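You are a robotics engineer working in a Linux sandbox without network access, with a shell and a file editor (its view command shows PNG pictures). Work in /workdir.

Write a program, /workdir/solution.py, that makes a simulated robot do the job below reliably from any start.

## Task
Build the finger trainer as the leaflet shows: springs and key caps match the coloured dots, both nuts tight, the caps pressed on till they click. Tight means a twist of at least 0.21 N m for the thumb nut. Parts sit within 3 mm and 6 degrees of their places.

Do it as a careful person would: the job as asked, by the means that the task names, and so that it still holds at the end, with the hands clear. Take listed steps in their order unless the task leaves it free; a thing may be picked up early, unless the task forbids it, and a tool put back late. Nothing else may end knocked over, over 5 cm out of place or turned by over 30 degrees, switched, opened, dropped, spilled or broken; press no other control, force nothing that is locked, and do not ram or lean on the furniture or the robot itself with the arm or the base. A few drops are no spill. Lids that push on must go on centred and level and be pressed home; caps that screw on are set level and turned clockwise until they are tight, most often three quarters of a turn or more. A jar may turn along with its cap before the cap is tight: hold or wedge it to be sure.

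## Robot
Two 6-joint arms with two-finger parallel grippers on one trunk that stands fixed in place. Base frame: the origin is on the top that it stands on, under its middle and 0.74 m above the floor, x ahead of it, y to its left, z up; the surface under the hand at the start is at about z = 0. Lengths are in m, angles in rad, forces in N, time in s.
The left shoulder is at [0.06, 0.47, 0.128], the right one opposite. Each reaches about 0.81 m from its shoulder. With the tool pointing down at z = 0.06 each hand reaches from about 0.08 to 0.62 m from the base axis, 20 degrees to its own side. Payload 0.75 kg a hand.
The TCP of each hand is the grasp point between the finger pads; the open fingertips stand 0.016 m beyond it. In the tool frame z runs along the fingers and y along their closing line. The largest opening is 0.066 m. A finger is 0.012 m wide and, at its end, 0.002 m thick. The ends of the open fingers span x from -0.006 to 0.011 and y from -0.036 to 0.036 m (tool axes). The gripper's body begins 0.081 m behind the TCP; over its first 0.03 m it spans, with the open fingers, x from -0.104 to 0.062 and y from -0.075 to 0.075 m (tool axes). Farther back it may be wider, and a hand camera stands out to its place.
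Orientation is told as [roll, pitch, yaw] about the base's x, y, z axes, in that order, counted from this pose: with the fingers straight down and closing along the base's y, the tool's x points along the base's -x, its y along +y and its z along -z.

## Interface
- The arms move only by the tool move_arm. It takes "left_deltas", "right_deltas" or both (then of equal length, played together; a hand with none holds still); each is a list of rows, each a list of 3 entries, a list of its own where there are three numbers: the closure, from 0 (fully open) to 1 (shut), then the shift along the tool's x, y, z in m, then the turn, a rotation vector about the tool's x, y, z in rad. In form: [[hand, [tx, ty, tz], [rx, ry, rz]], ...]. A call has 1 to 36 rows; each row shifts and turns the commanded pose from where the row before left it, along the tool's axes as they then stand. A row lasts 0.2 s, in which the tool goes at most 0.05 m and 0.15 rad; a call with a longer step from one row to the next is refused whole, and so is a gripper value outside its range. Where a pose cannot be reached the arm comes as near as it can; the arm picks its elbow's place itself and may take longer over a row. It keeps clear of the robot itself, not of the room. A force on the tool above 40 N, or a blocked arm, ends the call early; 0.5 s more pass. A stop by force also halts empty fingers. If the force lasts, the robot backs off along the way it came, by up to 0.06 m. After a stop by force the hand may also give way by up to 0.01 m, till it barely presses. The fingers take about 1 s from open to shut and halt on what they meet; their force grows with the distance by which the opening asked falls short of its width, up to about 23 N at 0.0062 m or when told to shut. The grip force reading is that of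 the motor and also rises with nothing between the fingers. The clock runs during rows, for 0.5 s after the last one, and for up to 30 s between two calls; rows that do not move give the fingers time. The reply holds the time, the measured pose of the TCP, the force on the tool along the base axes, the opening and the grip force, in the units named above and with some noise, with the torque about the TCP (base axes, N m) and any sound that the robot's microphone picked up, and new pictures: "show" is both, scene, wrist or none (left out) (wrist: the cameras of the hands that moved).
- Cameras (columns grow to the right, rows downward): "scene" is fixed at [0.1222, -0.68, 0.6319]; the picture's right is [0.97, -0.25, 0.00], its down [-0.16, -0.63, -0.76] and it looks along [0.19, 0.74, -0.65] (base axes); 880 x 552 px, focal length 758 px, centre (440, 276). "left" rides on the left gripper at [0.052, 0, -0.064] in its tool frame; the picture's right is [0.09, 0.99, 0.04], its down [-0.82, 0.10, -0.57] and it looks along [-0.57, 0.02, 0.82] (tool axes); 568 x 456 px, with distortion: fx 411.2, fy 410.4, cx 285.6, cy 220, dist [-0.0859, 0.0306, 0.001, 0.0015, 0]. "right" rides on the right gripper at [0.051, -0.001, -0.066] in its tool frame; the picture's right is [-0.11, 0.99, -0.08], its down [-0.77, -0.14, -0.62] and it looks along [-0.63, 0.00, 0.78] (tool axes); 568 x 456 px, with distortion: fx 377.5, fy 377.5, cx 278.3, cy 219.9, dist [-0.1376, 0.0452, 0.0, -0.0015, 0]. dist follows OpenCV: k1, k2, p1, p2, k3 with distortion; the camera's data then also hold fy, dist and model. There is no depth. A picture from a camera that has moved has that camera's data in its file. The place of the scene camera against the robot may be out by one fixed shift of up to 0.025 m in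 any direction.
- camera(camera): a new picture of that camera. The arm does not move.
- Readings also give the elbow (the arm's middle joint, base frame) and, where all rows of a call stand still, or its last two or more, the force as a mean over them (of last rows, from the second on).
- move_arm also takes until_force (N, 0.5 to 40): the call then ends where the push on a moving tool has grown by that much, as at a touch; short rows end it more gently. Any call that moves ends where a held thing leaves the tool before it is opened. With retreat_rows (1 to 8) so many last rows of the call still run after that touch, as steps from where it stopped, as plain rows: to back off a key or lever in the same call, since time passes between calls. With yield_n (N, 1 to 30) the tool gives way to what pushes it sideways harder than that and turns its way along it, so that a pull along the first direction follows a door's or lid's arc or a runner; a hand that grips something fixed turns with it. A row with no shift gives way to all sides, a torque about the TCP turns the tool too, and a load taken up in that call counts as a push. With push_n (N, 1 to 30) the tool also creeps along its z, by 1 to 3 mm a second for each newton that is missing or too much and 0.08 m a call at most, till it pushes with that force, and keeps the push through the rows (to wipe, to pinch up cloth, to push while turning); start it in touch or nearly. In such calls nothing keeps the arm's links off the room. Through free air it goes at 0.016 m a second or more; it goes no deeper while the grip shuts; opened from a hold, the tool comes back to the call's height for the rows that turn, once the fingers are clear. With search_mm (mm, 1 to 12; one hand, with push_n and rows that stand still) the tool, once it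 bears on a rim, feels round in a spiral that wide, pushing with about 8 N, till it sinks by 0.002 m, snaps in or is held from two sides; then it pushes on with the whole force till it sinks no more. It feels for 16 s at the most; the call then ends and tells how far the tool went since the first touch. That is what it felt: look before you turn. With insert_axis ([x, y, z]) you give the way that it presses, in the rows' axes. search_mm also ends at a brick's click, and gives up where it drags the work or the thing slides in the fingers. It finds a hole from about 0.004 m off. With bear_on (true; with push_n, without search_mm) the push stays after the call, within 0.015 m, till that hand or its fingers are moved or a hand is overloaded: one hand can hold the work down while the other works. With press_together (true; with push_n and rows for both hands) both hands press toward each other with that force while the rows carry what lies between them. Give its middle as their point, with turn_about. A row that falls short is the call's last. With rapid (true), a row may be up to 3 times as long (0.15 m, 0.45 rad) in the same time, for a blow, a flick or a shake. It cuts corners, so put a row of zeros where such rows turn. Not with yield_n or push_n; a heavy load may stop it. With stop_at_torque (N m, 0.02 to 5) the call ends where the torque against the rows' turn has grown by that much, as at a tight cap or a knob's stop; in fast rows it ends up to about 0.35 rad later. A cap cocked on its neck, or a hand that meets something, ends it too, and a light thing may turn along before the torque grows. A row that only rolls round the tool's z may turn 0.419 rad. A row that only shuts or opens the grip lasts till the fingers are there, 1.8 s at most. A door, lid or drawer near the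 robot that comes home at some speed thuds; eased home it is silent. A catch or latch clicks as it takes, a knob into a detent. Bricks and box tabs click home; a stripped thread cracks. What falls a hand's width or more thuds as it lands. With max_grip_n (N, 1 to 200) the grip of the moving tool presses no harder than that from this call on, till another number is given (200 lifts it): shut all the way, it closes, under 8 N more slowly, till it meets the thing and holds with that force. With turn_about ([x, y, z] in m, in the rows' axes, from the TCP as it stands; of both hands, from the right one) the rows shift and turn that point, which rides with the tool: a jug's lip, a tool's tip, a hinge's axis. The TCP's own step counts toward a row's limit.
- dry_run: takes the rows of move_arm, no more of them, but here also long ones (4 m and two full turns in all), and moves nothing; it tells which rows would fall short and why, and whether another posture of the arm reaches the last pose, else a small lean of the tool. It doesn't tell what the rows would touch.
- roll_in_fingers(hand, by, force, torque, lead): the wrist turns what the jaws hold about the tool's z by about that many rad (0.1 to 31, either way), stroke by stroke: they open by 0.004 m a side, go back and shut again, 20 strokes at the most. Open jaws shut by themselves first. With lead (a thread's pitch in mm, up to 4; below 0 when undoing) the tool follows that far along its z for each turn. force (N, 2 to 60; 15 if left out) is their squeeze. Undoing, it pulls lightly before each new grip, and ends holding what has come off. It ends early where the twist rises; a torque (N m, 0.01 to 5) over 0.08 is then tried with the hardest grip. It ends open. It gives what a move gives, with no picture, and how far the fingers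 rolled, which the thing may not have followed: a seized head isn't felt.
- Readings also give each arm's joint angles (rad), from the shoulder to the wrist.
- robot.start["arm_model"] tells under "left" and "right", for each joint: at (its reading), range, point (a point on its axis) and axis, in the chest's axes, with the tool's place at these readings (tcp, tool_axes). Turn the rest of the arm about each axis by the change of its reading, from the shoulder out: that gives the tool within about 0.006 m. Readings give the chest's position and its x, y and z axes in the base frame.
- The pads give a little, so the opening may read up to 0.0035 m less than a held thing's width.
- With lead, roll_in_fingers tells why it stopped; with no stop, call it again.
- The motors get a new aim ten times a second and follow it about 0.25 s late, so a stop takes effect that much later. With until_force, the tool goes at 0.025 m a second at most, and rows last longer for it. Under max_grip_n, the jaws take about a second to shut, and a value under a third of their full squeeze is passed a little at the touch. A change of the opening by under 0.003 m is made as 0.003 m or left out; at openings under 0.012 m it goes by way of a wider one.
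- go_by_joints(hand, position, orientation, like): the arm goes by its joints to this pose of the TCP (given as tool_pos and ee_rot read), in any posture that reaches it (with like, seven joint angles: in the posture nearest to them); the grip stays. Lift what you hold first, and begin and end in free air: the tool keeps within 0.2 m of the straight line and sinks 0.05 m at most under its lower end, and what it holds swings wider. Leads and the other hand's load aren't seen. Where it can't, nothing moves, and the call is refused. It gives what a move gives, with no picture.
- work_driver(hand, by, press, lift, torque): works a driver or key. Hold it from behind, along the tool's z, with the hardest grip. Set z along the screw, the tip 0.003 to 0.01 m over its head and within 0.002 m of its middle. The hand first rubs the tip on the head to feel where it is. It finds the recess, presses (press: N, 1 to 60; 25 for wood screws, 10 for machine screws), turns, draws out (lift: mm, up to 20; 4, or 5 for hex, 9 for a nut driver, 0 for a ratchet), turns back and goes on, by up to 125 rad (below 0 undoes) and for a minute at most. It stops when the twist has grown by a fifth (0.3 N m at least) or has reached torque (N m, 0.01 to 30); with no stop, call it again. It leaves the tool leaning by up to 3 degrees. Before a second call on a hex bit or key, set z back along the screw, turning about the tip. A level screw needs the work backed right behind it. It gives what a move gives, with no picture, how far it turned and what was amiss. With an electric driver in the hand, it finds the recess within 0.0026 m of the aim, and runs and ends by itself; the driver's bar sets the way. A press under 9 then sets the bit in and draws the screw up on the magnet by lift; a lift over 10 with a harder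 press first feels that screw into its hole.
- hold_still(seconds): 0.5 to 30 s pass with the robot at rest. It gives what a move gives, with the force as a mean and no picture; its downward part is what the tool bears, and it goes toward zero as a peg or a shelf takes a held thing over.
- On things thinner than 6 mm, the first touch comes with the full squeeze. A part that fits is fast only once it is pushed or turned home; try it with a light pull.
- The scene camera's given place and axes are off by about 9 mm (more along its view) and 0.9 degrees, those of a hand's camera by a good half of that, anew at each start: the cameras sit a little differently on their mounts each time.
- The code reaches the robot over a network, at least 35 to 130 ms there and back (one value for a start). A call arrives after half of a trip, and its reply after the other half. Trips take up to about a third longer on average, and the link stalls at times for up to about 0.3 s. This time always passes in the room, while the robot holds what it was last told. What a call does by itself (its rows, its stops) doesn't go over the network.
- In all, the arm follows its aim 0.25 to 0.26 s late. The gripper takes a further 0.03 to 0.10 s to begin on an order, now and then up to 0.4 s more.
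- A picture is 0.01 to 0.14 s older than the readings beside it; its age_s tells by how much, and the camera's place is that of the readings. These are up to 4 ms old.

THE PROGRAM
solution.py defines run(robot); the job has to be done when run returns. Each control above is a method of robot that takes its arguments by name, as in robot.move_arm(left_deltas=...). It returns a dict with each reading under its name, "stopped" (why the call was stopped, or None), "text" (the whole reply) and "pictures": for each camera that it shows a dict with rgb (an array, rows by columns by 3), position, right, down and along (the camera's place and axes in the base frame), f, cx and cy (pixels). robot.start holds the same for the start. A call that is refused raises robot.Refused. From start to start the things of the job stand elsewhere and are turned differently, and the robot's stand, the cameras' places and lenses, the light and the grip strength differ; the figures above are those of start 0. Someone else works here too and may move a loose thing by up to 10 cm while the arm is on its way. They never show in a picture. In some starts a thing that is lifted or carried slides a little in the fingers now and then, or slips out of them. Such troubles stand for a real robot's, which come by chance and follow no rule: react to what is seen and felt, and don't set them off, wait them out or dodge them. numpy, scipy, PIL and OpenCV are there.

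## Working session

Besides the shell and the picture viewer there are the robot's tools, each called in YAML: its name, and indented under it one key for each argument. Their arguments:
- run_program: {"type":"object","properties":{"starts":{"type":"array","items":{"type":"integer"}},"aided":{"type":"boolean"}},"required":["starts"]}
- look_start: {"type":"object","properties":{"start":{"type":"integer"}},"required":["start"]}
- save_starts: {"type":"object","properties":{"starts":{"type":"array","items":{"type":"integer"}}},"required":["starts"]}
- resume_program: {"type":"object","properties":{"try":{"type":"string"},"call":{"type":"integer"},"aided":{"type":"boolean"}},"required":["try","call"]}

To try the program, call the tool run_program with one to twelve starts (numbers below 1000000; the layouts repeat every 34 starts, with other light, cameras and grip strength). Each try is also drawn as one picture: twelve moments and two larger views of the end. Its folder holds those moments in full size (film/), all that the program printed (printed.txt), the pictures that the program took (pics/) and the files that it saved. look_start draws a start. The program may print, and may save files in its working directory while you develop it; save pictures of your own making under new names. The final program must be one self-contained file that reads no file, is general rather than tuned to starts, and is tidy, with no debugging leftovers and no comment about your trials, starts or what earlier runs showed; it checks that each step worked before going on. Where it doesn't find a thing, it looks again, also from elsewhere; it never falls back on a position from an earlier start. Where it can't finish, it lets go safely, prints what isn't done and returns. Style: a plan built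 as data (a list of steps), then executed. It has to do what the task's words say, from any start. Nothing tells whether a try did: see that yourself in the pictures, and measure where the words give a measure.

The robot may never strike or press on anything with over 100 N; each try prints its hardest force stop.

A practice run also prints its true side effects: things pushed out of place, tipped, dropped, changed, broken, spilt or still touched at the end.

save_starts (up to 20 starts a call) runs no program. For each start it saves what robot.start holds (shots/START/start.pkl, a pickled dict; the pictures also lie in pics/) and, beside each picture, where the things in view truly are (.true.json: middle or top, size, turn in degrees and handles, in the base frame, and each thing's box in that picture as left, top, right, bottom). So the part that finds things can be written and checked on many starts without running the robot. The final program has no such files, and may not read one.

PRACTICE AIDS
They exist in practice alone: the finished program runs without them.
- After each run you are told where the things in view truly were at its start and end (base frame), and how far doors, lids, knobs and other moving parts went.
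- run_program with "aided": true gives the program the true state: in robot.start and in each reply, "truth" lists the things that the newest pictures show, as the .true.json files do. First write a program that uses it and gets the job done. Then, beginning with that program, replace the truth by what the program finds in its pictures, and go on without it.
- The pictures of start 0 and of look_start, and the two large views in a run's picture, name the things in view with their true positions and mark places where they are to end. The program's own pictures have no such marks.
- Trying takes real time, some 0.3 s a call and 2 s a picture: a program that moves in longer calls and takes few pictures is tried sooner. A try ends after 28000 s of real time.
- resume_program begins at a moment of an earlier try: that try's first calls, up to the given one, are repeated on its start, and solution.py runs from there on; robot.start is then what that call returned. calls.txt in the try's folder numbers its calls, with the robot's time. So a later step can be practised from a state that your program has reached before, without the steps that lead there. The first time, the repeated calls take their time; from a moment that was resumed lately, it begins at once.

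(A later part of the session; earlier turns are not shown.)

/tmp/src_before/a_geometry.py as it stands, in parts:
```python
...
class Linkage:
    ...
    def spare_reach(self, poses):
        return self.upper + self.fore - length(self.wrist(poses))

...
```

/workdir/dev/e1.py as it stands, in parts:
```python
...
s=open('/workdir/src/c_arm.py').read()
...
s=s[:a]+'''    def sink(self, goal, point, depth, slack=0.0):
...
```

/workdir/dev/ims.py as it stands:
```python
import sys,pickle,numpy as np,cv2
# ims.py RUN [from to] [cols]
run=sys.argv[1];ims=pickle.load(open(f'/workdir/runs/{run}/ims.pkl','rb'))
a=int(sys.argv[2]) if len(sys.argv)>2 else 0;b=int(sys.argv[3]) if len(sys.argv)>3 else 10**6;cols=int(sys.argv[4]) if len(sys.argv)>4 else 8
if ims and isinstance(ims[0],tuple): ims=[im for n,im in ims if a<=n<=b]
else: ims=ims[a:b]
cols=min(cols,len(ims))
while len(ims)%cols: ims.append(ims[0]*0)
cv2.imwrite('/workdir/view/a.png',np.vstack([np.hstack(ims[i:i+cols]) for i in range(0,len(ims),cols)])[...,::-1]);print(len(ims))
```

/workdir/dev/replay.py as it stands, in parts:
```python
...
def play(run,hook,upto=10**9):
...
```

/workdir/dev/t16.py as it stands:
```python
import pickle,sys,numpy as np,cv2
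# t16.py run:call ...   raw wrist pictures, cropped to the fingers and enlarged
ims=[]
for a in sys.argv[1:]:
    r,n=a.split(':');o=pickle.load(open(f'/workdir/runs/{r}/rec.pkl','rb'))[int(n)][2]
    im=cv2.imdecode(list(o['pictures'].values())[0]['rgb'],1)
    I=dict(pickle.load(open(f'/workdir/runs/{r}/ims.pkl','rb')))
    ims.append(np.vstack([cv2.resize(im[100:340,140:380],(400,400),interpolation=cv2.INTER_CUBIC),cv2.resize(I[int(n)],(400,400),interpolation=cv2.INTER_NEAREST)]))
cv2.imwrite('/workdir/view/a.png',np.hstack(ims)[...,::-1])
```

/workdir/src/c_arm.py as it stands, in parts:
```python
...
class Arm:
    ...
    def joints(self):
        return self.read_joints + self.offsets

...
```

```bash
cd /workdir && dev/lg 021_start3 335 400 -s | cut -c1-200; python - <<'E'
import pickle
R=pickle.load(open('runs/021_start3/rec.pkl','rb'))
for i in range(343,374):
    n,kw,o=R[i]
    if isinstance(o,str): print(i,n,o);continue
    a='left' if 'left_deltas' in kw or kw.get('hand')=='left' else 'right'
    if a+'_tool_pos' in o: print(i,n[:4],a[0],len(kw.get(a+'_deltas',[])),o[a+'_tool_pos'],o[a+'_joint angles'],o[a+'_ft_force'])
E
python dev/ims.py 021_start3 335 400 5
```

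```text
[335 527] sink [-0.77 -0.29 5.51] [6 7 -4] 4.3
[336 528] sink [-0.54 -0.2 5.1 ] [4 8 -4] 4.5
[337 528] sink [-0.3 -0.33 4.8 ] [4 6 -4] 2.8
[338 529] sink [0.14 -0.29 4.5 ] [3 4 -4] 4.8
[339 530] sink [-0.17 -0.35 1.4 ] [2 6 -4] 3.2
[340 531] sink [0.57 -0.32 1.28] [0 2 -4] 4.0
[341 532] sink [0.91 -0.42 0.87] [-2 1 -4] 13.7
[341 532] landed [0.02 -1 0.87] 13.7
[345 539] placed [2.96 -6.9 -0 0.83 0.35 0.3 ] 0.78 0.68 93
[345 539] CHECKPOINT
[345 539] STEP mount plunger
[348 549] inspected [32.8 -115.86 5.07 5.55 -0.22 0.29] 74 0.73 0.59 357
[348 549] MOVE plunger plain left [527.54 62.17 19.54] tilt 74 pitch -75 cost 6.0 
[349 563] hover [-103.79 14.46 0.02 1.27 -0.29 1.44] 0.5 0.39 123
[351 566] sink [11.09 4.01 51.93] [-24 2 23] 7.0
[352 567] sink [11.12 4 51.95] [-22 2 23] 7.1
[353 567] sink [11.12 4 51.95] [-22 2 23] 6.4
[354 568] sink [11.12 4 51.85] [-22 2 23] 7.3
[355 569] sink [11.12 4 51.85] [-22 2 23] 7.4
[356 570] sink [11.12 4 51.85] [-22 2 23] 7.0
[357 570] sink [11.12 4 51.85] [-22 2 23] 6.9
[358 571] sink [11.12 4 51.85] [-22 2 23] 7.4
[359 572] STOPPED stopped in row 1 (left hand): the arm was blocked (hand on something outside); the commanded pose is now the measured one
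[359 572] TROUBLE mount plunger stopped in row 1 (left hand): the arm was blocked (hand on something outside); the commanded pose is now the measured one
[359 572] CHECKPOINT
[359 572] STEP check_hand
[360 573] CHECKPOINT
[360 573] STEP audit
[365 580] base again [0 0 0 0 0 0] 0.0
[365 580] TROUBLE audit the base is not to be seen
[365 580] CHECKPOINT
[365 580] STEP audit
[368 591] base again [0 0 -38.08 15 209.53 0 ] 0.11872750402584573
[368 591] TROUBLE audit the base is not to be seen
[368 591] CHECKPOINT
[368 591] STEP audit
[371 600] base again [0 0 0 0 0 0] 0.0
[371 600] TROUBLE audit the base is not to be seen
[371 600] CHECKPOINT
[371 600] STEP check_hand
[372 603] CHECKPOINT
[372 603] STEP free_hand
[372 603] CHECKPOINT
[372 603] STEP withdraw
[373 605] CHECKPOINT
[373 605] cpu 102.117009339
343 move l 1 [0.3052, -0.0366, 0.0858] [1.094, 0.705, 0.0, 0.981, 0.072, 1.332, -0.712] [1.5, -3.7, 1.3]
344 move l 5 [0.3071, -0.0374, 0.1163] [1.093, 0.705, 0.0, 0.878, 0.07, 1.435, -0.71] [-8.9, 17.8, -4.2]
345 move l 13 [0.2835, 0.0285, 0.156] [1.105, 0.555, 0.0, 1.004, -0.007, 1.653, -0.037] [9.9, -17.7, 4.1]
346 move l 13 [0.4886, 0.128, 0.1277] [0.682, 0.859, 0.0, 0.552, -0.024, 1.803, -0.278] [20.1, -17.7, 5.7]
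347 move l 15 [0.4333, 0.056, 0.1295] [0.84, 0.782, 0.0, 0.688, -0.005, 1.644, 0.922] [16.9, -19.1, 4.6]
348 move l 16 [0.3484, 0.0223, 0.1539] [1.115, 0.916, 0.0, 0.394, -0.347, 1.995, 2.126] [10.5, -19.9, 2.9]
349 move l 22 [0.5412, 0.075, 0.0926] [0.562, 1.213, 0.0, 0.03, 0.405, 1.714, 0.461] [8.9, -6.3, 7.4]
350 move l 6 [0.5494, 0.0617, 0.0802] [0.569, 1.241, 0.0, 0.03, 0.412, 1.632, 0.538] [7.5, -4.9, 7.3]
351 move l 1 [0.5494, 0.0617, 0.0802] [0.569, 1.241, 0.0, 0.03, 0.412, 1.632, 0.538] [8.4, -5.3, 7.0]
352 move l 1 [0.5494, 0.0617, 0.0802] [0.569, 1.241, 0.0, 0.03, 0.412, 1.632, 0.538] [8.6, -5.0, 7.1]
353 move l 1 [0.5494, 0.0617, 0.0802] [0.569, 1.241, 0.0, 0.03, 0.412, 1.632, 0.538] [8.0, -4.9, 6.4]
354 move l 1 [0.5494, 0.0617, 0.0801] [0.569, 1.241, 0.0, 0.03, 0.412, 1.632, 0.538] [7.6, -5.0, 7.3]
355 move l 1 [0.5494, 0.0617, 0.0801] [0.569, 1.241, 0.0, 0.03, 0.412, 1.632, 0.538] [8.9, -4.8, 7.4]
356 move l 1 [0.5494, 0.0617, 0.0801] [0.569, 1.241, 0.0, 0.03, 0.412, 1.632, 0.538] [7.4, -4.8, 7.0]
357 move l 1 [0.5494, 0.0617, 0.0801] [0.569, 1.241, 0.0, 0.03, 0.412, 1.632, 0.538] [8.0, -5.3, 6.9]
358 move l 1 [0.5494, 0.0617, 0.0801] [0.569, 1.241, 0.0, 0.03, 0.412, 1.632, 0.538] [8.5, -3.7, 7.4]
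359 move l 1 [0.5491, 0.0618, 0.0749] [0.571, 1.241, 0.0, 0.044, 0.41, 1.625, 0.534] [-9.9, 5.8, -3.6]
360 move l 1 [0.5491, 0.062, 0.0777] [0.571, 1.241, 0.0, 0.037, 0.41, 1.63, 0.538] [3.9, -2.5, 0.2]
361 move l 5 [0.5396, 0.0657, 0.1267] [0.571, 1.141, 0.0, 0.07, 0.421, 1.679, 0.565] [-4.6, 2.8, -7.2]
362 go_b l 0 [0.5258, 0.0726, 0.1808] [0.571, 1.042, 0.0, 0.086, 0.433, 1.738, 0.599] [4.5, -2.9, 0.6]
363 move l 11 [0.5269, 0.0745, 0.1878] [0.574, 1.051, 0.0, 0.038, 0.41, 1.754, 0.585] [-2.6, 2.0, 0.4]
364 move l 10 [0.5302, 0.0722, 0.1583] [0.574, 1.052, 0.0, 0.138, 0.41, 1.707, 0.564] [-6.0, 3.3, -8.7]
365 move l 10 [0.5475, 0.1075, 0.1793] [0.555, 1.051, 0.0, 0.033, 0.267, 1.785, -0.209] [9.3, -6.2, 5.1]
366 move l 14 [0.5088, 0.0093, 0.1946] [0.723, 1.047, 0.0, 0.035, 0.25, 1.593, 1.489] [1.8, -0.2, -4.4]
367 move l 10 [0.5174, 0.0331, 0.1709] [0.649, 1.021, 0.0, 0.166, 0.367, 1.604, 0.984] [-0.4, 0.0, -5.0]
368 move l 10 [0.5083, 0.0732, 0.1912] [0.675, 1.021, 0.0, 0.035, 0.155, 1.827, 0.307] [10.7, -9.1, 7.1]
369 move l 14 [0.5131, 0.0029, 0.2009] [0.773, 0.969, 0.0, 0.169, 0.087, 1.494, 1.552] [-1.8, 1.3, -6.7]
370 move l 9 [0.5134, 0.0013, 0.1978] [0.768, 0.967, 0.0, 0.187, 0.112, 1.48, 1.545] [0.9, -0.9, -3.5]
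371 move l 10 [0.4645, 0.0372, 0.185] [0.867, 0.571, 0.0, 0.941, -0.152, 1.218, 0.92] [13.6, -16.3, 5.2]
372 move l 1 [0.4645, 0.0372, 0.1849] [0.867, 0.571, 0.0, 0.941, -0.152, 1.218, 0.92] [14.3, -16.8, 4.0]
373 move l 17 [0.4131, -0.0535, 0.2142] [1.054, 0.904, 0.0, 0.246, -0.246, 1.55, 1.637] [-2.8, 6.5, -0.8]
5
```

View /workdir/runs/021_start3/film.png

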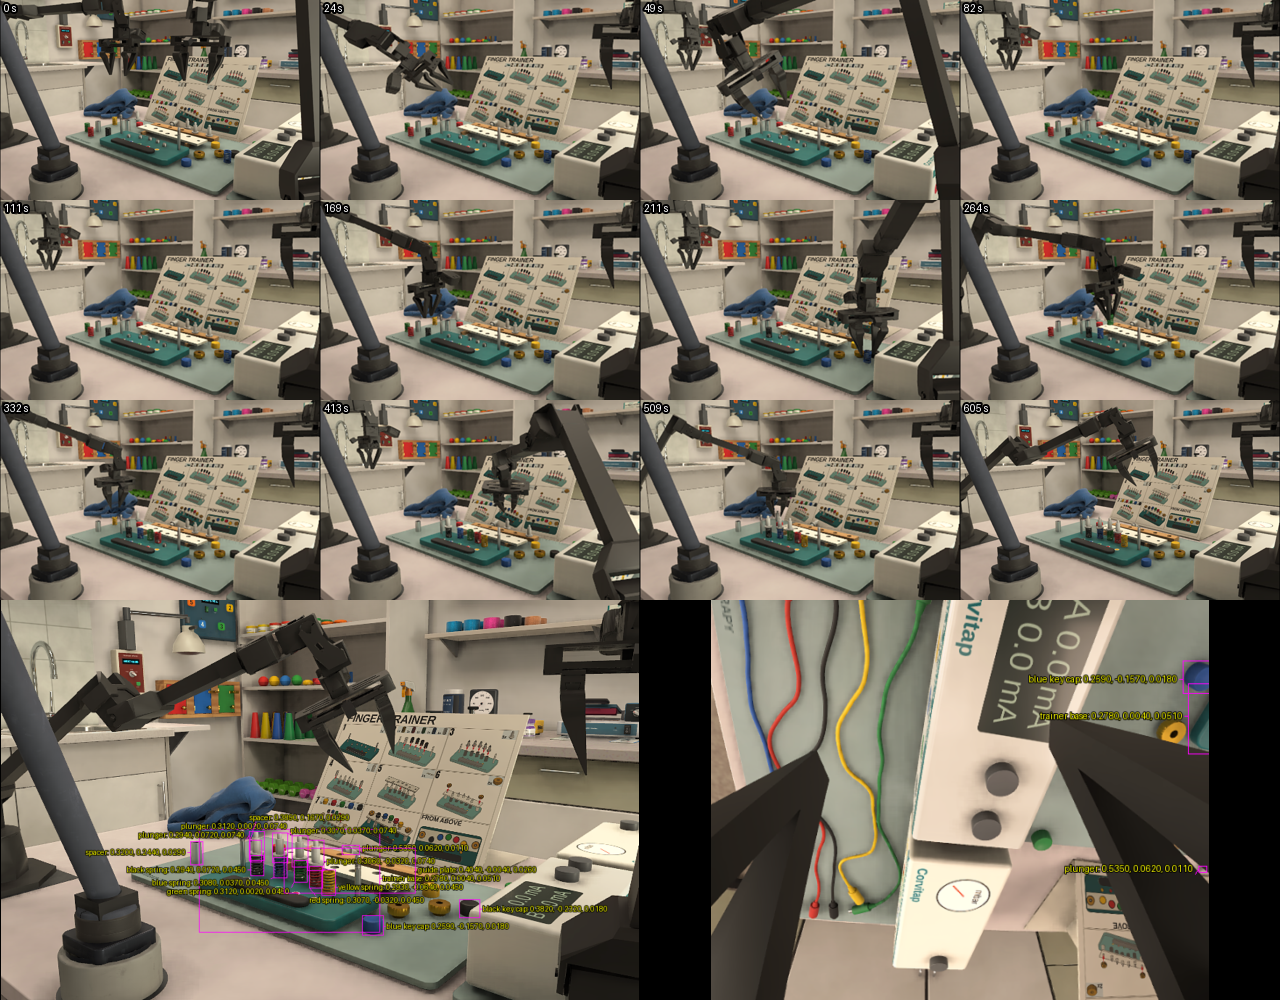

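```bash
cd /workdir/dev && cat > t28.py <<'E'
from replay import *
import sys
np.set_printoptions(suppress=True,linewidth=200,precision=3)
run=sys.argv[1];a0,a1=int(sys.argv[2]),int(sys.argv[3])
R=pickle.load(open(f'/workdir/runs/{run}/rec.pkl','rb'))
print(R[0][2]['arm_model']['left']['range'])
for i in range(a0,a1+1): print(i,[l[:260] for l in R[i][2]['text'].splitlines() if not l.startswith(('left_','right_','chest','clock','pic'))][:2])
def hook(G):
    A=G['Arm'];s=A.send
    def send(self,c,**k):
        L=self.given_linkage
        if G['Rb'].n+1>=a0: print(G['Rb'].n+1,'spare',np.array([L.spare_reach(x) for x in c]).round(4)*1e3,'\n   j3',np.array([L.joints(x)[2] for x in c]).round(2))
        s(self,c,**k)
        if G['Rb'].n>=a0: print('   cmd',self.command[:3,3],L.joints(self.command),'read',self.read_pose[:3,3],self.read_joints,self.offsets)
    A.send=send
play(run,hook,a1)
E
python t28.py 021_start3 348 350
```

```text
[[-3.05433, 3.05433], [-1.81514, 1.22173], [0.0, 0.0], [0.03491, 3.10669], [-3.05433, 3.05433], [-1.8326, 2.19911], [-3.05433, 3.05433]]
348 ["left joints allow a turn about the tool's z of: [5.061, -0.873]"]
349 ["left joints allow a turn about the tool's z of: [3.316, -2.618]"]
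350 ["left joints allow a turn about the tool's z of: [3.316, -2.618]"]
348 spare [18.4 12.   5.2  5.   4.7  4.4  4.1  3.8  3.4  3.1  2.6  2.1  1.8  3.9  5.   5. ] 
   j3 [0.69 0.59 0.46 0.45 0.45 0.44 0.43 0.42 0.41 0.4  0.38 0.36 0.35 0.42 0.45 0.45]
   cmd [0.34 0.02 0.18] [-1.12  0.84  0.45  0.34  1.97 -2.14] read [0.35 0.02 0.15] [-1.12  0.91  0.4   0.35  1.99 -2.13] [ 0.01 -0.   -0.   -0.03  0.01  0.01]
349 spare [ 3.8  2.8  1.8  2.9  3.   2.   1.9  1.8  1.8  1.8  1.8  1.8  1.8  1.8  1.8  1.8  7.8 16.5 23.7 26.7 26.7] 
   j3 [0.42 0.39 0.35 0.39 0.4  0.36 0.35 0.35 0.35 0.35 0.35 0.35 0.35 0.35 0.35 0.35 0.52 0.66 0.76 0.79 0.79]
   cmd [0.53 0.08 0.08] [-0.56  0.86  0.79 -0.42  1.27 -0.3 ] read [0.54 0.07 0.09] [-0.56  1.05  0.36 -0.4   1.56 -0.4 ] [ 0.01 -0.   -0.   -0.03  0.01  0.01]
350 spare [23.7 23.1 21.7 20.9 24.7 25.6] 
   j3 [0.76 0.75 0.73 0.72 0.77 0.78]
   cmd [0.54 0.06 0.05] [-0.57  0.91  0.78 -0.47  1.21 -0.35] read [0.55 0.06 0.08] [-0.57  1.07  0.36 -0.41  1.48 -0.47] [ 0.01 -0.   -0.   -0.03  0.01  0.01]
351 spare [36.2] 
   j3 [0.89]
```

```bash
cd /workdir && for s in 0 1 3 4 5 9 11 14 19; do echo "== $s"; dev/lg 021_start$s 0 2000 | awk '/inspected/{p=1} /CHECKPOINT/{p=0} p' | grep -vE ' base |slid\?' | cut -c1-150 | head -${N:-22}; done
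```

```text
== 0
[126 284] inspected [-0.06 -3090.5 35.09 2.03 0.36 29.97] 86 0.75 0.69 241
[126 284] MOVE spring green left [273.54 236.24 7.59] tilt 86 pitch 55 cost 5.4 
[128 303] hover [-8.61 -11.96 -0 0.31 -0.41 -0.44] 0.61 0.3 81
[136 311] gripped 0.0169 0.0177 22.9 [4.59 4.45 3.59 0.69 0.53 0.43]
[139 323] in hand [0 0 -0 0 0 0] 0.74 0.66 50 0.0169 SLID
[140 327] in hand [0.87 6.8 0 -0.23 0 -0.19] 0.78 0.7 51 0.0169 
[158 343] landed [1.21 -0.46 -0.53] 10.9
[162 352] placed [-3.59 13.02 -0.02 0.11 0.89 -0.65] 0.68 0.49 77
== 1
[149 308] inspected [16.28 -3022.2 -47.47 2.29 -0.4 28.66] 88 0.77 0.68 205
[149 308] MOVE spring red left [337.35 208.15 -0.73] tilt 88 pitch -50 cost 6.5 
[151 329] hover [-12.54 5.78 0 1.49 -0.35 -0.25] 0.63 0.4 61
[160 338] gripped 0.0163 0.017 27.0 [17.72 7.79 -4.81 0.45 -1.7 -0.62]
[162 346] in hand [-2.88 -8.85 -0 -0.42 -0.25 -0.43] 0.59 0.44 41 0.0163 
[179 361] landed [1.52 -0.4 -0.02] 10.8
[183 369] placed [0.09 -6.39 -0 0.32 0.67 -0.56] 0.78 0.69 75
[851 1309] inspected [-33.21 83.31 -13.5 -1.02 -3 -1.07] 38 0.85 0.78 170
[851 1309] MOVE cap red right [267.64 -347.31 3.53] tilt 38 pitch -40 cost 2.5 
[852 1315] hover [-1.4 12.47 -0 0.52 -0.17 -0.48] 0.81 0.73 55
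[860 1322] gripped 0.0214 0.0228 27.1 [-1.8 0.92 -1.63 -0.87 0.73 0.83]
[862 1330] in hand [-0.09 -10.96 0 0.03 -0.05 0.48] 0.83 0.75 37 0.0214 
[873 1339] landed [1.17 1.05 7.88] 8.4
[874 1342] in hand [0.67 -10.8 0 0.02 -0.03 0.49] 0.82 0.68 37 0.0214 
[885 1351] landed [1.48 0.97 7.83] 10.1
[886 1353] in hand [-0.01 -11.46 -0 0.04 -0.05 0.49] 0.84 0.74 37 0.0214 
[897 1362] landed [0.57 1.31 7.92] 9.4
[898 1365] in hand [0.13 -11.46 -0 0.03 -0.04 0.5 ] 0.83 0.7 37 0.0214 
[911 1375] landed [-0.03 1.8 7.86] 9.5
[912 1378] in hand [0.02 -13.05 0 0.02 -0.04 0.53] 0.83 0.73 37 0.0214 
[925 1388] landed [-0.2 1.84 7.88] 9.8
[926 1391] in hand [-0.09 -12.41 -0 0.02 -0.04 0.53] 0.83 0.77 37 0.0214 
== 3
[348 549] inspected [32.8 -115.86 5.07 5.55 -0.22 0.29] 74 0.73 0.59 357
[348 549] MOVE plunger plain left [527.54 62.17 19.54] tilt 74 pitch -75 cost 6.0 
[349 563] hover [-103.79 14.46 0.02 1.27 -0.29 1.44] 0.5 0.39 123
[359 572] STOPPED stopped in row 1 (left hand): the arm was blocked (hand on something outside); the commanded pose is now the measured one
[359 572] TROUBLE mount plunger stopped in row 1 (left hand): the arm was blocked (hand on something outside); the commanded pose is now the measured 
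== 4
[321 527] inspected [0.72 7.01 0 0.67 0.04 -0.62] 57 0.75 0.63 333
[321 527] MOVE plunger plain right [537.43 -108.25 13.32] tilt 57 pitch -65 cost 3.3 
[322 533] hover [-7.58 -6.49 -0 -0.47 -0.31 -0.23] 0.71 0.55 112
[330 540] gripped 0.0107 0.0122 33.6 [0.55 -7.61 -0.83 0.13 0.31 -0.22]
[332 548] in hand [3.24 10.95 0 -0.03 0.41 0.24] 0.61 0.54 98 0.0107 
[350 566] landed [-0.46 1.39 -0.23] 7.2
[354 575] placed [7.32 9.45 0 -1.18 -0.99 0.56] 0.79 0.6 91
== 5
[178 346] inspected [-0.39 -3050.86 39.52 -1.96 0.24 28.78] 87 0.69 0.65 238
[178 346] MOVE spring yellow left [258.16 189.71 5.25] tilt 87 pitch -55 cost 4.5 
[180 367] hover [1.92 31.59 -0.02 2.68 -0.48 -0.06] 0.61 0.48 63
[188 375] gripped 0.0169 0.0176 21.8 [0.03 10.59 3.89 3.86 2.34 0.56]
[191 386] in hand [0.72 3.81 0 0.96 -0.04 -0.75] 0.58 0.49 40 0.0169 
[203 398] landed [0.23 0.23 1.41] 7.9
[207 406] placed [-4.99 16.68 -0.01 0.07 0.27 0.05] 0.85 0.82 79
== 9
[378 655] inspected [-1.73 18.26 -0.01 0.89 0.17 -0.21] 99 0.55 0.38 309
[378 655] MOVE plunger plain left [507.48 -23.93 8.85] tilt 99 pitch -125 cost 7.8 ('RELAY', array([0.4 , 0.11, 0.01]), np.float64(-0.22))
[380 671] hover [-5.59 9.99 -0.01 -0.86 0.04 0.04] 0.74 0.61 95
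[388 678] gripped 0.0152 0.012 23.2 [4.43 5.97 5.79 0.95 -0.81 2.27]
[389 679] TROUBLE mount plunger the plunger did not come between the fingers
[513 1100] inspected [9.04 -13.91 0 0.7 0.35 0.12] 99 0.6 0.42 307
[513 1100] MOVE plunger plain left [507.5 -23.91 8.56] tilt 99 pitch -125 cost 7.8 ('RELAY', array([0.4 , 0.11, 0.01]), np.float64(-0.22))
[515 1115] hover [-14.06 11.05 0 -1.02 -0.33 -0.3 ] 0.75 0.58 93
[524 1124] gripped 0.0117 0.012 22.1 [5.49 -3.41 4.7 -0.66 -0.64 -0.2 ]
[526 1130] in hand [-0 -0 -0 0 -0 -0] 0.7 0.53 50 0.0109 SLID
[527 1135] in hand [3.38 -1.3 -0 -0.15 -0 -0.2 ] 0.66 0.59 50 0.0109 
[544 1152] placed [-8.07 1.31 -0 -0.73 1.49 0.59] 0.66 0.37 97
[547 1161] inspected [-6.56 -14.7 0 -0.67 1.4 1.05] 102 0.52 0.39 339
[547 1161] MOVE plunger plain right [416.96 94.69 10.62] tilt 102 pitch -70 cost 3.9 
[549 1178] hover [2.43 10.55 -0 0.33 -0.02 0.52] 0.71 0.66 119
[552 1182] gripped 0.0109 0.012 22.5 [8.39 -8.36 1.64 2.87 -0.71 -5.08]
[555 1192] in hand [-26.31 29.03 0.02 -1.04 -0.96 -0.54] 0.68 0.41 93 0.0109 
[575 1211] landed [0.44 0.65 -0.83] 8.4
[579 1220] placed [2.68 9.38 0 -0.27 -0.29 -0.05] 0.71 0.56 88
== 11
[56 186] inspected [-106.76 493.3 15.66 -3.36 -1.01 0.4 ] 93 0.74 0.69 236
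[56 186] MOVE spring black left [247 245.38 -0.19] tilt 93 pitch 55 cost 11.8 
[58 208] hover [14.25 -25.59 0.04 0.74 0.15 0.45] 0.64 0.53 78
[66 216] gripped 0.0164 0.0171 30.5 [11.41 3.28 -0.75 -0.12 -0.29 0.1 ]
[68 223] in hand [9.93 -15.44 0.01 0.58 0.12 0.24] 0.71 0.61 46 0.0163 
[85 237] landed [0.87 -1.55 0.68] 7.6
[89 246] placed [1.9 -5.89 -0 1.05 0.92 -0.31] 0.8 0.52 79
[189 396] inspected [-63.77 491.22 12 -3.92 2.33 0.11] 95 0.53 0.42 236
[189 396] MOVE spring yellow left [223.98 242.95 -0.12] tilt 95 pitch -60 cost 4.8 
[190 412] hover [-22.23 36.23 -0.01 1.84 -0.75 0.02] 0.57 0.35 63
[198 420] gripped 0.0163 0.0171 29.5 [-9.11 -6.13 -2.34 -0.53 0.75 -0.68]
[200 427] in hand [-4.86 5.19 -0 0.37 0.05 -0.06] 0.61 0.19 41 0.0162 
[212 438] landed [0.48 -0.68 9.03] 6.7
[213 441] in hand [-3.46 1.19 -0 0.17 0.61 -0.06] 0.61 0.28 40 0.0162 
[225 452] landed [0.79 -1.32 8.84] 6.7
[226 455] in hand [-4.8 -0.41 0 0.28 0.43 -0.03] 0.62 0.24 40 0.0162 
[233 462] landed [0.44 -1.27 8.92] 6.4
[234 465] in hand [-7.11 -0.24 0 0.23 0.28 -0.03] 0.61 0.26 40 0.0162 
[245 476] landed [0.44 -0.12 8.77] 6.8
[246 478] in hand [-4.96 0.99 -0 0.27 0.28 -0.03] 0.58 0.3 41 0.0162 
[258 490] landed [0.5 0.03 8.87] 7.4
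[259 492] in hand [-5.59 -0.13 0 0.31 0.29 -0.02] 0.62 0.21 41 0.0162 
== 14
[381 647] inspected [2.83 -10.06 0 0.16 0.09 -0.09] 65 0.67 0.48 325
[381 647] MOVE plunger plain right [496.33 -33.78 8.09] tilt 65 pitch -65 cost 4.3 
[382 658] hover [104.67 -13.64 -0.15 -0.23 0.37 1.19] 0.36 0.26 108
[382 658] TROUBLE mount plunger the plunger is not where it was
[445 870] inspected [15.11 -120.5 3.96 7.91 2.05 -0.32] 72 0.47 0.32 334
[445 870] MOVE plunger plain right [500.79 -34.39 8.66] tilt 72 pitch -65 cost 4.6 
[446 882] hover [24.27 -16.18 -0.04 -0 -0.86 0.83] 0.21 0.15 114
[446 882] TROUBLE mount plunger the plunger is not where it was
[479 988] inspected [5.87 -16.52 0.01 1.07 0.36 0.38] 102 0.72 0.69 288
[479 988] MOVE plunger plain right [503.82 -34.09 1.58] tilt 102 pitch -125 cost 11.1 ('RELAY', array([0.14, 0 , 0.01]), np.float64(-0.22))
[480 1000] hover [-1.59 5.56 0 -0.16 -0.16 0.04] 0.68 0.53 94
[490 1009] gripped 0.0174 0.0117 23.6 [-3.98 -5.41 -3.37 0.82 0.25 0.2 ]
[491 1010] TROUBLE mount plunger the plunger did not come between the fingers
[524 1115] inspected [-0.31 -5.8 0 0.77 0.53 0.21] 102 0.72 0.68 285
[524 1115] MOVE plunger plain right [504.01 -33.59 1.44] tilt 102 pitch -125 cost 11.0 ('RELAY', array([0.14, 0 , 0.01]), np.float64(-0.22))
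[525 1127] hover [3.46 2.71 0 -0.08 -0.17 0.04] 0.7 0.57 95
[533 1135] gripped 0.0114 0.0117 23.7 [8 -2.87 -5.26 -0.06 0.16 0.87]
[535 1144] in hand [0 -0 0 -0 0 0] 0.69 0.52 48 0.0108 SLID
[536 1149] in hand [2.19 4.17 -0 -0.12 -0 -0.1 ] 0.7 0.56 46 0.0105 
[552 1168] placed [8.61 -6.88 0 -0.62 -0.75 0.66] 0.55 0.46 115
[556 1187] inspected [3.86 -9.73 0.01 -0.01 -1.95 0.74] 102 0.64 0.62 310
[556 1187] MOVE plunger plain right [119.23 2.03 1.99] tilt 102 pitch 55 cost 4.7 
== 19
[440 654] inspected [1.71 -2.35 -1.2 0.22 -0.01 0.15] 90 0.71 0.64 313
[440 654] MOVE spacer plain left [293.21 321.61 3.32] tilt 90 pitch 55 cost 4.7 
[442 675] hover [4.86 -6.06 0 0.15 -0 -0.51] 0.57 0.12 94
[450 683] gripped 0.016 0.0181 30.8 [-0.17 0.59 -3.32 -1.23 0.53 1.19]
[453 694] in hand [-2.93 13.65 0 0.1 -0.2 -0.37] 0.76 0.63 53 0.016 
[475 712] landed [1.07 -0.32 41.73] 7.1
[476 714] in hand [6.94 24.3 0.01 -0.19 0.09 -0.36] 0.74 0.55 54 0.016 
[510 742] landed [0.73 -0.39 0.76] 6.9
[514 750] placed [-2.03 -2.08 -0 0.51 0.03 0.15] 0.74 0.58 80
```

```bash
cd /workdir && python - <<'E'
import pickle,glob
for s in [0,1,2,3,4,5,9,10,11,13,14,19]:
    R=pickle.load(open(f'runs/021_start{s}/rec.pkl','rb'))
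    print(s,[i for i,(n,kw,o) in enumerate(R) if isinstance(o,dict) and 'left_joint angles' in o and min(o['left_joint angles'][3],o['right_joint angles'][3])<.25],[ (i,o[:80]) for i,(n,kw,o) in enumerate(R) if isinstance(o,str)])
E
dev/lg 021_start1 862 897 -s | cut -c1-90; dev/lg 021_start1 926 1200 | grep -E 'landed|MOVE|TROUBLE|inspected|hover|gripped|placed|SLID' | cut -c1-150; python dev/ims.py 021_start1 851 875 7
```

```text
0 [] []
1 [] []
2 [] []
3 [349, 350, 351, 352, 353, 354, 355, 356, 357, 358, 359, 360, 361, 362, 363, 364, 365, 366, 367, 368, 369, 370, 373] []
4 [] []
5 [] []
9 [] []
10 [] []
11 [337, 338, 339, 340, 341, 342, 345] []
13 [] []
14 [] []
19 [] []
[862 1330] in hand [-0.09 -10.96 0 0.03 -0.05 0.48] 0.83 0.75 37 0.0214 
[862 1330] base [-0.34 1.07 -2.73 1.51 -0.64 -0.34] 0.73 106
[864 1332] sink [0.08 -0.39 21.55] [2 -0 1] 4.2
[865 1333] sink [-0.11 -0.12 19.28] [2 1 1] 4.3
[866 1334] sink [-0.7 0.55 16.74] [1 1 -1] 4.3
[867 1335] sink [-0.25 0.21 14.9 ] [-2 0 -3] 4.8
[868 1336] sink [0.11 -0.21 13.25] [-2 0 -3] 4.1
[869 1336] sink [0.71 -0.6 10.7 ] [-0 -0 -1] 4.8
[870 1337] sink [0.21 -0.65 9.44] [-1 -1 -1] 5.5
[871 1338] sink [0.19 -0.37 8 ] [-1 -3 -1] 4.7
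[872 1338] sink [0.88 -0.3 7.93] [1 -6 -1] 6.8
[873 1339] sink [1.52 -0.37 7.88] [3 -12 1] 8.4
[873 1339] landed [1.17 1.05 7.88] 8.4
[874 1342] in hand [0.67 -10.8 0 0.02 -0.03 0.49] 0.82 0.68 37 0.0214 
[874 1342] base [-0.44 0.97 0.84 -0.11 -0.06 -0.22] 0.77 99
[876 1344] sink [0.62 -0.06 21.88] [1 -3 -2] 4.7
[877 1344] sink [-0.9 0.58 19.26] [-1 -3 -3] 4.7
[878 1345] sink [-0.48 0.11 17.42] [-3 -4 -6] 4.4
[879 1346] sink [0.04 -1.56 15.19] [3 1 7] 3.3
[880 1347] sink [-0.59 -0.41 12.08] [-1 0 3] 3.4
[881 1348] sink [-0.01 -0.76 10.16] [2 4 5] 3.8
[882 1348] sink [0.77 0.54 9.88] [-4 -3 -7] 5.5
[883 1349] sink [0.58 -0.65 8.48] [-2 -1 -4] 4.0
[884 1350] sink [1.05 -0.95 8.01] [2 -4 1] 5.9
[885 1351] sink [1.64 -0.68 7.83] [5 -8 8] 10.1
[885 1351] landed [1.48 0.97 7.83] 10.1
[886 1353] in hand [-0.01 -11.46 -0 0.04 -0.05 0.49] 0.84 0.74 37 0.0214 
[886 1353] base [-0.38 0.42 -0.31 -0.07 0.15 -0.27] 0.76 97
[888 1355] sink [-0.29 0.63 22.58] [-3 -3 -2] 4.3
[889 1356] sink [0.05 -0.24 20.55] [-5 -3 -5] 5.0
[890 1357] sink [0.75 -2.05 18.45] [9 3 3] 3.5
[891 1358] sink [0.35 0.12 15.72] [6 2 -6] 5.0
[892 1358] sink [-0.42 1.2 13.26] [1 -3 -9] 4.2
[893 1359] sink [-0.22 -0.23 10.59] [1 1 -6] 4.9
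[894 1360] sink [0.12 -0.51 9.6 ] [3 1 -6] 4.6
[895 1361] sink [0.16 -1.26 8.24] [12 3 8] 4.2
[896 1361] sink [1.32 0.18 8.11] [7 -9 -2] 6.5
[897 1362] sink [1.4 0.26 7.92] [6 -9 -2] 9.4
[897 1362] landed [0.57 1.31 7.92] 9.4
[941 1403] landed [1.67 0.86 1.46] 8.0
[948 1411] placed [-1.84 -2.88 -0 -0.83 1.13 0.12] 0.8 0.7 53
[952 1429] inspected [456.2 157.25 -40.18 0.22 3.08 -0.83] 70 0.67 0.56 166
[952 1429] MOVE cap yellow right [319.23 -349.79 -1.74] tilt 70 pitch 40 cost 3.1 
[953 1436] hover [-11.44 -3 0 -0.54 -0.03 0.23] 0.5 0.03 51
[974 1454] gripped 0.0219 0.0228 26.9 [-7.62 9.35 10.64 -0.24 0.96 0.66]
[976 1460] in hand [-0 -0 -0 0 0 0] 0.72 0.5 26 0.0219 SLID
[999 1482] landed [-0.12 0.2 16.13] 17.9
[1018 1499] landed [2.54 1.42 16.41] 15.4
[1037 1516] landed [1.12 0.92 16.29] 14.8
[1057 1533] landed [1.68 0.52 15.95] 14.2
[1076 1550] landed [0.72 0.66 16.29] 14.6
[1099 1571] landed [0.2 0.21 16.2 ] 18.9
[1123 1592] landed [-0.29 -0.33 15.94] 17.8
[1142 1610] landed [2.43 0.28 16.06] 12.9
[1142 1610] TROUBLE mount yellow cap the cap does not go into its place
[1177 1665] placed [4.05 0.87 0 0.11 -1.69 -0.78] 0.29 0.18 51
[1177 1665] TROUBLE free_hand the cap did not stay where it was put
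6
```

View /workdir/view/a.png

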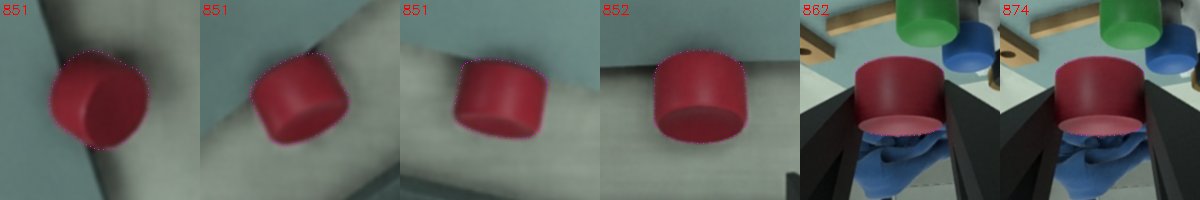

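```bash
cd /workdir && dev/lg 021_start11 259 480 | grep -vE ' seat |CHECK|STEP' | cut -c1-170; dev/lg 021_start1 953 977 -s | cut -c1-100; dev/lg 021_start1 1178 1290 | grep -vE ' seat |CHECK' | cut -c1-150; python dev/ims.py 021_start1 952 1000 7; cp view/a.png view/b.png; python dev/ims.py 021_start11 189 480 8
```

```text
[259 492] slid? [-2.77 129.63 0.17 -2.46 0.26 -0.33] 0.41 0.47
[259 492] in hand [-5.59 -0.13 0 0.31 0.29 -0.02] 0.62 0.21 41 0.0162 
[259 492] base [-0.11 0.65 -1.6 0.23 -0.3 -0.37] 0.48 12
[269 502] landed [1.4 -2.35 8.84] 6.5
[270 505] slid? [-7.4 -0.21 0 0.3 0.17 -0.01] 0.45 0.45
[270 505] in hand [-7.4 -0.21 0 0.3 0.17 -0.01] 0.64 0.27 41 0.0162 
[270 505] base [-0.11 0.47 -0.21 -0.21 -0.09 -0.29] 0.53 12
[281 515] landed [0.2 -1.24 8.99] 8.1
[282 518] slid? [-2.85 128.52 0.18 -2.36 0.43 -0.3 ] 0.43 0.46
[282 518] in hand [-4.69 0.97 -0 0.25 0.38 -0 ] 0.58 0.27 40 0.0162 
[282 518] base [-0.11 0.56 -0.39 -0.16 -0.12 -0.34] 0.53 12
[294 529] landed [0.36 -1.17 8.92] 8.3
[294 529] TROUBLE mount yellow spring the spring does not go into its place
[299 542] base again [-0 0 0.87 0.21 -0.49 0.05] 0.7428206089197896
[301 555] slid? [-6.75 122.8 0.4 -0.93 0.92 -0.58] 0.25 0.41
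[301 555] in hand [-5.66 4.64 0 0.39 0.39 -0.09] 0.5 0.0 40 0.0162 
[448 678] STOPPED stopped in row 19 (left hand): the force on the tool passed its limit at 52 N (the readings are from after the stop); the commanded pose is now the meas
[448 678] TROUBLE free_hand stopped in row 19 (left hand): the force on the tool passed its limit at 52 N (the readings are from after the stop); the commanded pose is no
[476 738] base again [-0 0.01 -18.82 4.4 1.37 0.12] 0.7503618949975346
[476 738] found spacer plain [323.34 102.84 18.56] 0 0.61
[476 738] found cap red [510.83 -177.36 4.85] 101 0.5
[476 738] SURVEY 2 missing {('spring', 'yellow'): 1}
[476 738] TROUBLE mount yellow spring the spring is not to be seen
[480 776] base again [-0 -0.01 -0.31 -0.29 0.22 -0.02] 0.7454418378009451
[953 1436] hover [-11.44 -3 0 -0.54 -0.03 0.23] 0.5 0.03 51
[955 1439] sink [-0.18 1.85 36.78] [9 -1 14] 4.4
[956 1439] sink [-0.66 0.21 33.95] [4 3 5] 2.6
[957 1440] sink [0.27 -0.45 32.52] [-1 6 1] 2.9
[958 1441] sink [-0.43 0.1 30.82] [-2 6 -1] 4.3
[959 1442] sink [0.2 0.45 28.72] [-2 6 -1] 5.0
[960 1442] sink [0.76 0.64 26.6 ] [-4 8 -1] 3.1
[961 1443] sink [-0.13 0.64 24.38] [-4 10 -2] 5.1
[962 1444] sink [-0.5 0.37 22.29] [-3 10 -4] 3.6
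[963 1445] sink [-1.08 0.04 19.94] [-0 4 6] 3.4
[964 1446] sink [-0.97 0.29 16.87] [2 1 5] 3.1
[965 1446] sink [1.6 -0.41 15.32] [-9 5 3] 3.9
[966 1447] sink [1.33 0.17 13.21] [-8 6 4] 4.4
[967 1448] sink [0.36 0.86 11.22] [-9 6 4] 3.4
[968 1448] sink [0.55 0.75 9.12] [-10 5 3] 4.2
[969 1449] sink [0.21 0.74 6.67] [-11 11 2] 3.9
[970 1450] sink [-0.32 0.65 4.1 ] [-8 9 -1] 4.8
[971 1451] sink [0.22 0.39 2.08] [-8 11 -2] 4.1
[972 1452] sink [0.03 -0.31 0.81] [-3 8 -0] 3.6
[973 1452] sink [0.69 -0.75 -0.21] [-8 9 11] 5.3
[974 1454] gripped 0.0219 0.0228 26.9 [-7.62 9.35 10.64 -0.24 0.96 0.66]
[976 1460] slid? [-0.7 6.23 -0 1.04 0.66 1.99] 0.42 0.61
[976 1460] in hand [-0 -0 -0 0 0 0] 0.72 0.5 26 0.0219 SLID
[977 1463] slid? [1.01 -4.92 0 0.04 0.14 -0.3 ] 0.53 0.53
[977 1463] in hand [1.01 -4.92 0 0.04 0.14 -0.3 ] 0.73 0.33 26 0.0219 
[977 1463] base [1.07 0.43 1.7 -1.66 0.5 0.19] 0.82 124
[1202 1717] base again [0.01 0 -0.59 0.31 -0.47 0.05] 0.435562726127888
[1202 1717] found cap yellow [359.72 -44.02 14.9 ] 73 0.42
[1202 1717] SURVEY 2 missing {}
[1202 1717] STEP mount yellow cap
[1206 1744] inspected [1.19 383.57 -2.05 0.12 -0.38 -4.29] 95 0.79 0.75 193
[1206 1744] MOVE cap yellow right [363.23 -45.48 10.97] tilt 85 pitch 55 cost 2.1 
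[1207 1751] hover [-2.41 0.3 -0 -0.1 -0.16 0.23] 0.79 0.02 33
[1227 1768] gripped 0.0214 0.0228 27.0 [3.43 3.38 -3.46 1.57 0.15 3.02]
[1230 1778] in hand [-0.3 4.8 -0 0.77 -0.14 -0.54] 0.78 0.52 30 0.0214 
[1230 1778] base [0.62 1.27 -0.09 -0.3 0.12 0.11] 0.77 169
[1279 1817] landed [0.6 1.42 1.12] 8.2
[1280 1817] bear [0 0 0 0 0 0] 9.3
[1281 1818] SOUND heard: snap
[1281 1818] bear [-2.32 1.02 2.38 -1.06 0.15 0.15] 12.8
[1285 1827] placed [-3.27 1.1 0 -0.6 0.96 0.39] 0.81 0.73 53
[1285 1827] STEP audit
[1288 1834] base again [-0 0.01 0.61 0.11 -0.02 -0.03] 0.40083404571027464
[1288 1834] STEP check_hand
[1289 1839] STEP free_hand
[1289 1839] STEP withdraw
[1290 1843] cpu 138.164069627
7
16
```

View /workdir/view/a.png

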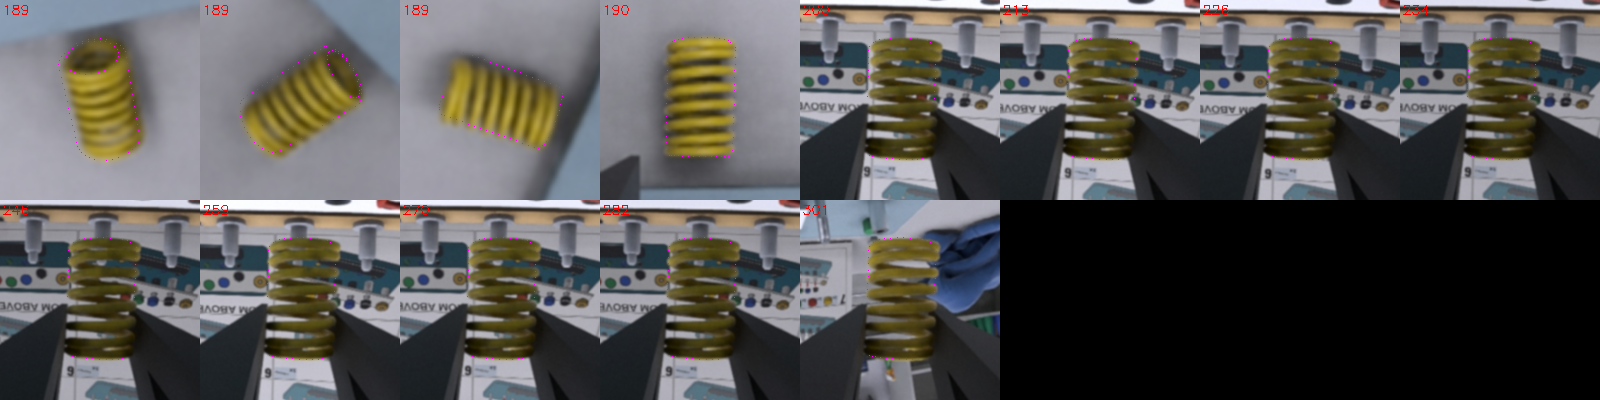

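View /workdir/view/b.png

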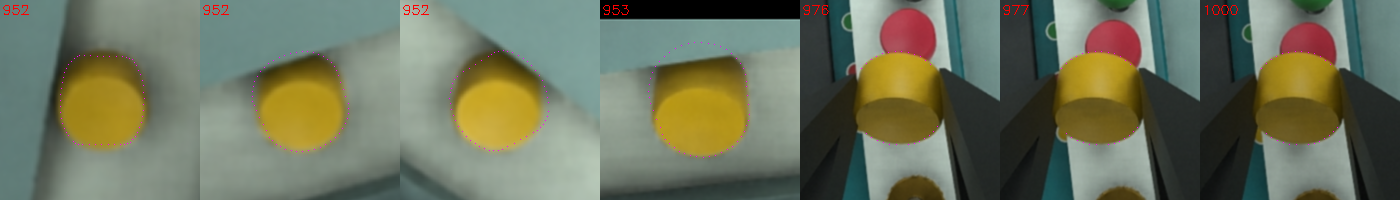

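```bash
cd /workdir && dev/lg 021_start11 301 448 -s | awk 'NR<12 || NR%12==0' | cut -c1-100; cd dev; python t28.py 021_start11 300 303 2>&1 | cut -c1-250; cd ..; python dev/t16.py 021_start11:301 021_start14:382 021_start14:446 021_start9:380
```

```text
[301 555] slid? [-6.75 122.8 0.4 -0.93 0.92 -0.58] 0.25 0.41
[301 555] in hand [-5.66 4.64 0 0.39 0.39 -0.09] 0.5 0.0 40 0.0162 
[303 558] sink [-42.74 20.06 130.86] [-125 118 108] 1.5
[304 559] sink [-42.74 20.06 130.86] [-125 118 108] 1.3
[305 559] sink [-42.74 20.06 130.86] [-125 118 108] 0.6
[306 560] sink [-42.74 20.06 130.86] [-125 118 108] 0.3
[307 561] sink [-42.74 20.06 130.86] [-125 118 108] 0.9
[308 562] sink [-42.74 20.06 130.86] [-125 118 108] 1.3
[309 563] sink [-42.74 20.06 130.86] [-125 118 108] 0.9
[310 563] sink [-42.74 20.06 130.86] [-125 118 108] 0.5
[311 564] sink [-42.74 20.06 130.86] [-125 118 108] 0.0
[312 565] sink [-42.74 20.06 130.86] [-125 118 108] 1.0
[324 574] sink [-36.6 23.89 127.07] [-86 102 95] 3.7
[336 584] sink [11.83 52.83 211.25] [-45 -79 98] -4.9
[348 594] sink [17.75 63.77 242.92] [-76 -149 78] -3.4
[360 603] sink [6.06 77.84 253.27] [-114 -138 4] -0.4
[372 613] sink [-47.82 40.73 191.29] [-297 145 -110] 3.1
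[384 624] sink [-207.22 108.02 86.18] [-1178 1459 349] 0.1
[396 634] sink [-216.92 94.83 87.25] [-1211 1543 400] 0.4
[408 643] sink [-223.78 84.17 89.02] [-1225 1620 444] 2.1
[420 652] sink [-232.04 74.42 91.42] [-1239 1702 486] 2.9
[432 662] sink [-239.87 65.3 92.01] [-1249 1769 531] 3.4
[444 671] sink [-246.43 56.82 92.55] [-1258 1843 578] 2.5
[[-3.05433, 3.05433], [-1.81514, 1.22173], [0.0, 0.0], [0.03491, 3.10669], [-3.05433, 3.05433], [-1.8326, 2.19911], [-3.05433, 3.05433]]
300 ["right joints allow a turn about the tool's z of: [2.967, -2.967]"]
301 ["left hand out of reach, approached as far as the arm can: row 15 (row 15: the arm would meet the robot's body; short by 0.006 m and 0.035 rad)", "left joints allow a turn about the tool's z of: [2.793, -1.047]"]
302 ["left hand out of reach, approached as far as the arm can: row 3 (row 3: the arm would meet the robot's body; short by 0.003 m and 0.0 rad)", "left joints allow a turn about the tool's z of: [2.793, -1.047]"]
303 ["left hand out of reach, approached as far as the arm can: row 1 (row 1: the arm would meet the robot's body; short by 0.033 m and 0.07 rad)", "left joints allow a turn about the tool's z of: [2.793, -1.047]"]
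mount yellow spring: the spring does not go into its place
300 spare [ 68.8  83.3  97.4 111.1 124.4 137.2 149.5 161.2 172.2 182.6 192.2 201.  208.9 215.8 221.7 226.6 230.4 231.9] 
   j3 [1.16 1.26 1.35 1.43 1.5  1.57 1.63 1.69 1.74 1.79 1.83 1.87 1.91 1.94 1.96 1.98 2.   2.01]
   cmd [ 0.26 -0.42  0.24] [ 0.23 -0.52  2.01  0.02  1.65  0.01] read [ 0.26 -0.42  0.24] [ 0.24 -0.5   2.01  0.01  1.65  0.01] [-0.    0.    0.01 -0.01 -0.02 -0.01]
301 spare [228.  228.9 225.7 219.5 208.8 194.1 176.2 156.1 134.8 113.2  92.1  72.1  53.6  45.   49.3  54.9  58.3  59.3  59.3] 
   j3 [1.99 1.99 1.98 1.95 1.91 1.84 1.76 1.66 1.56 1.44 1.31 1.18 1.04 0.97 1.01 1.05 1.08 1.09 1.09]
   cmd [ 0.11 -0.    0.07] [-1.79  0.86  1.09  0.88  1.82 -2.23] read [0.13 0.04 0.17] [-1.72  0.6   1.17  0.8   1.96 -1.97] [ 0.01  0.    0.   -0.03 -0.03  0.03]
302 spare [59.  58.9 58.6 58.1 57.9] 
   j3 [1.09 1.09 1.08 1.08 1.08]
   cmd [ 0.11 -0.01  0.05] [-1.78  0.91  1.08  0.89  1.78 -2.29] read [0.13 0.04 0.16] [-1.71  0.62  1.16  0.79  1.95 -1.99] [ 0.01  0.    0.   -0.03 -0.03  0.03]
303 spare [34.5] 
   j3 [0.87]
   cmd [ 0.09 -0.04  0.05] [-1.82  1.02  0.87  0.95  1.83 -2.24] read [0.13 0.04 0.16] [-1.71  0.62  1.16  0.79  1.95 -1.99] [ 0.01  0.    0.   -0.03 -0.03  0.03]
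304 spare [11.5] 
   j3 [0.59]
```

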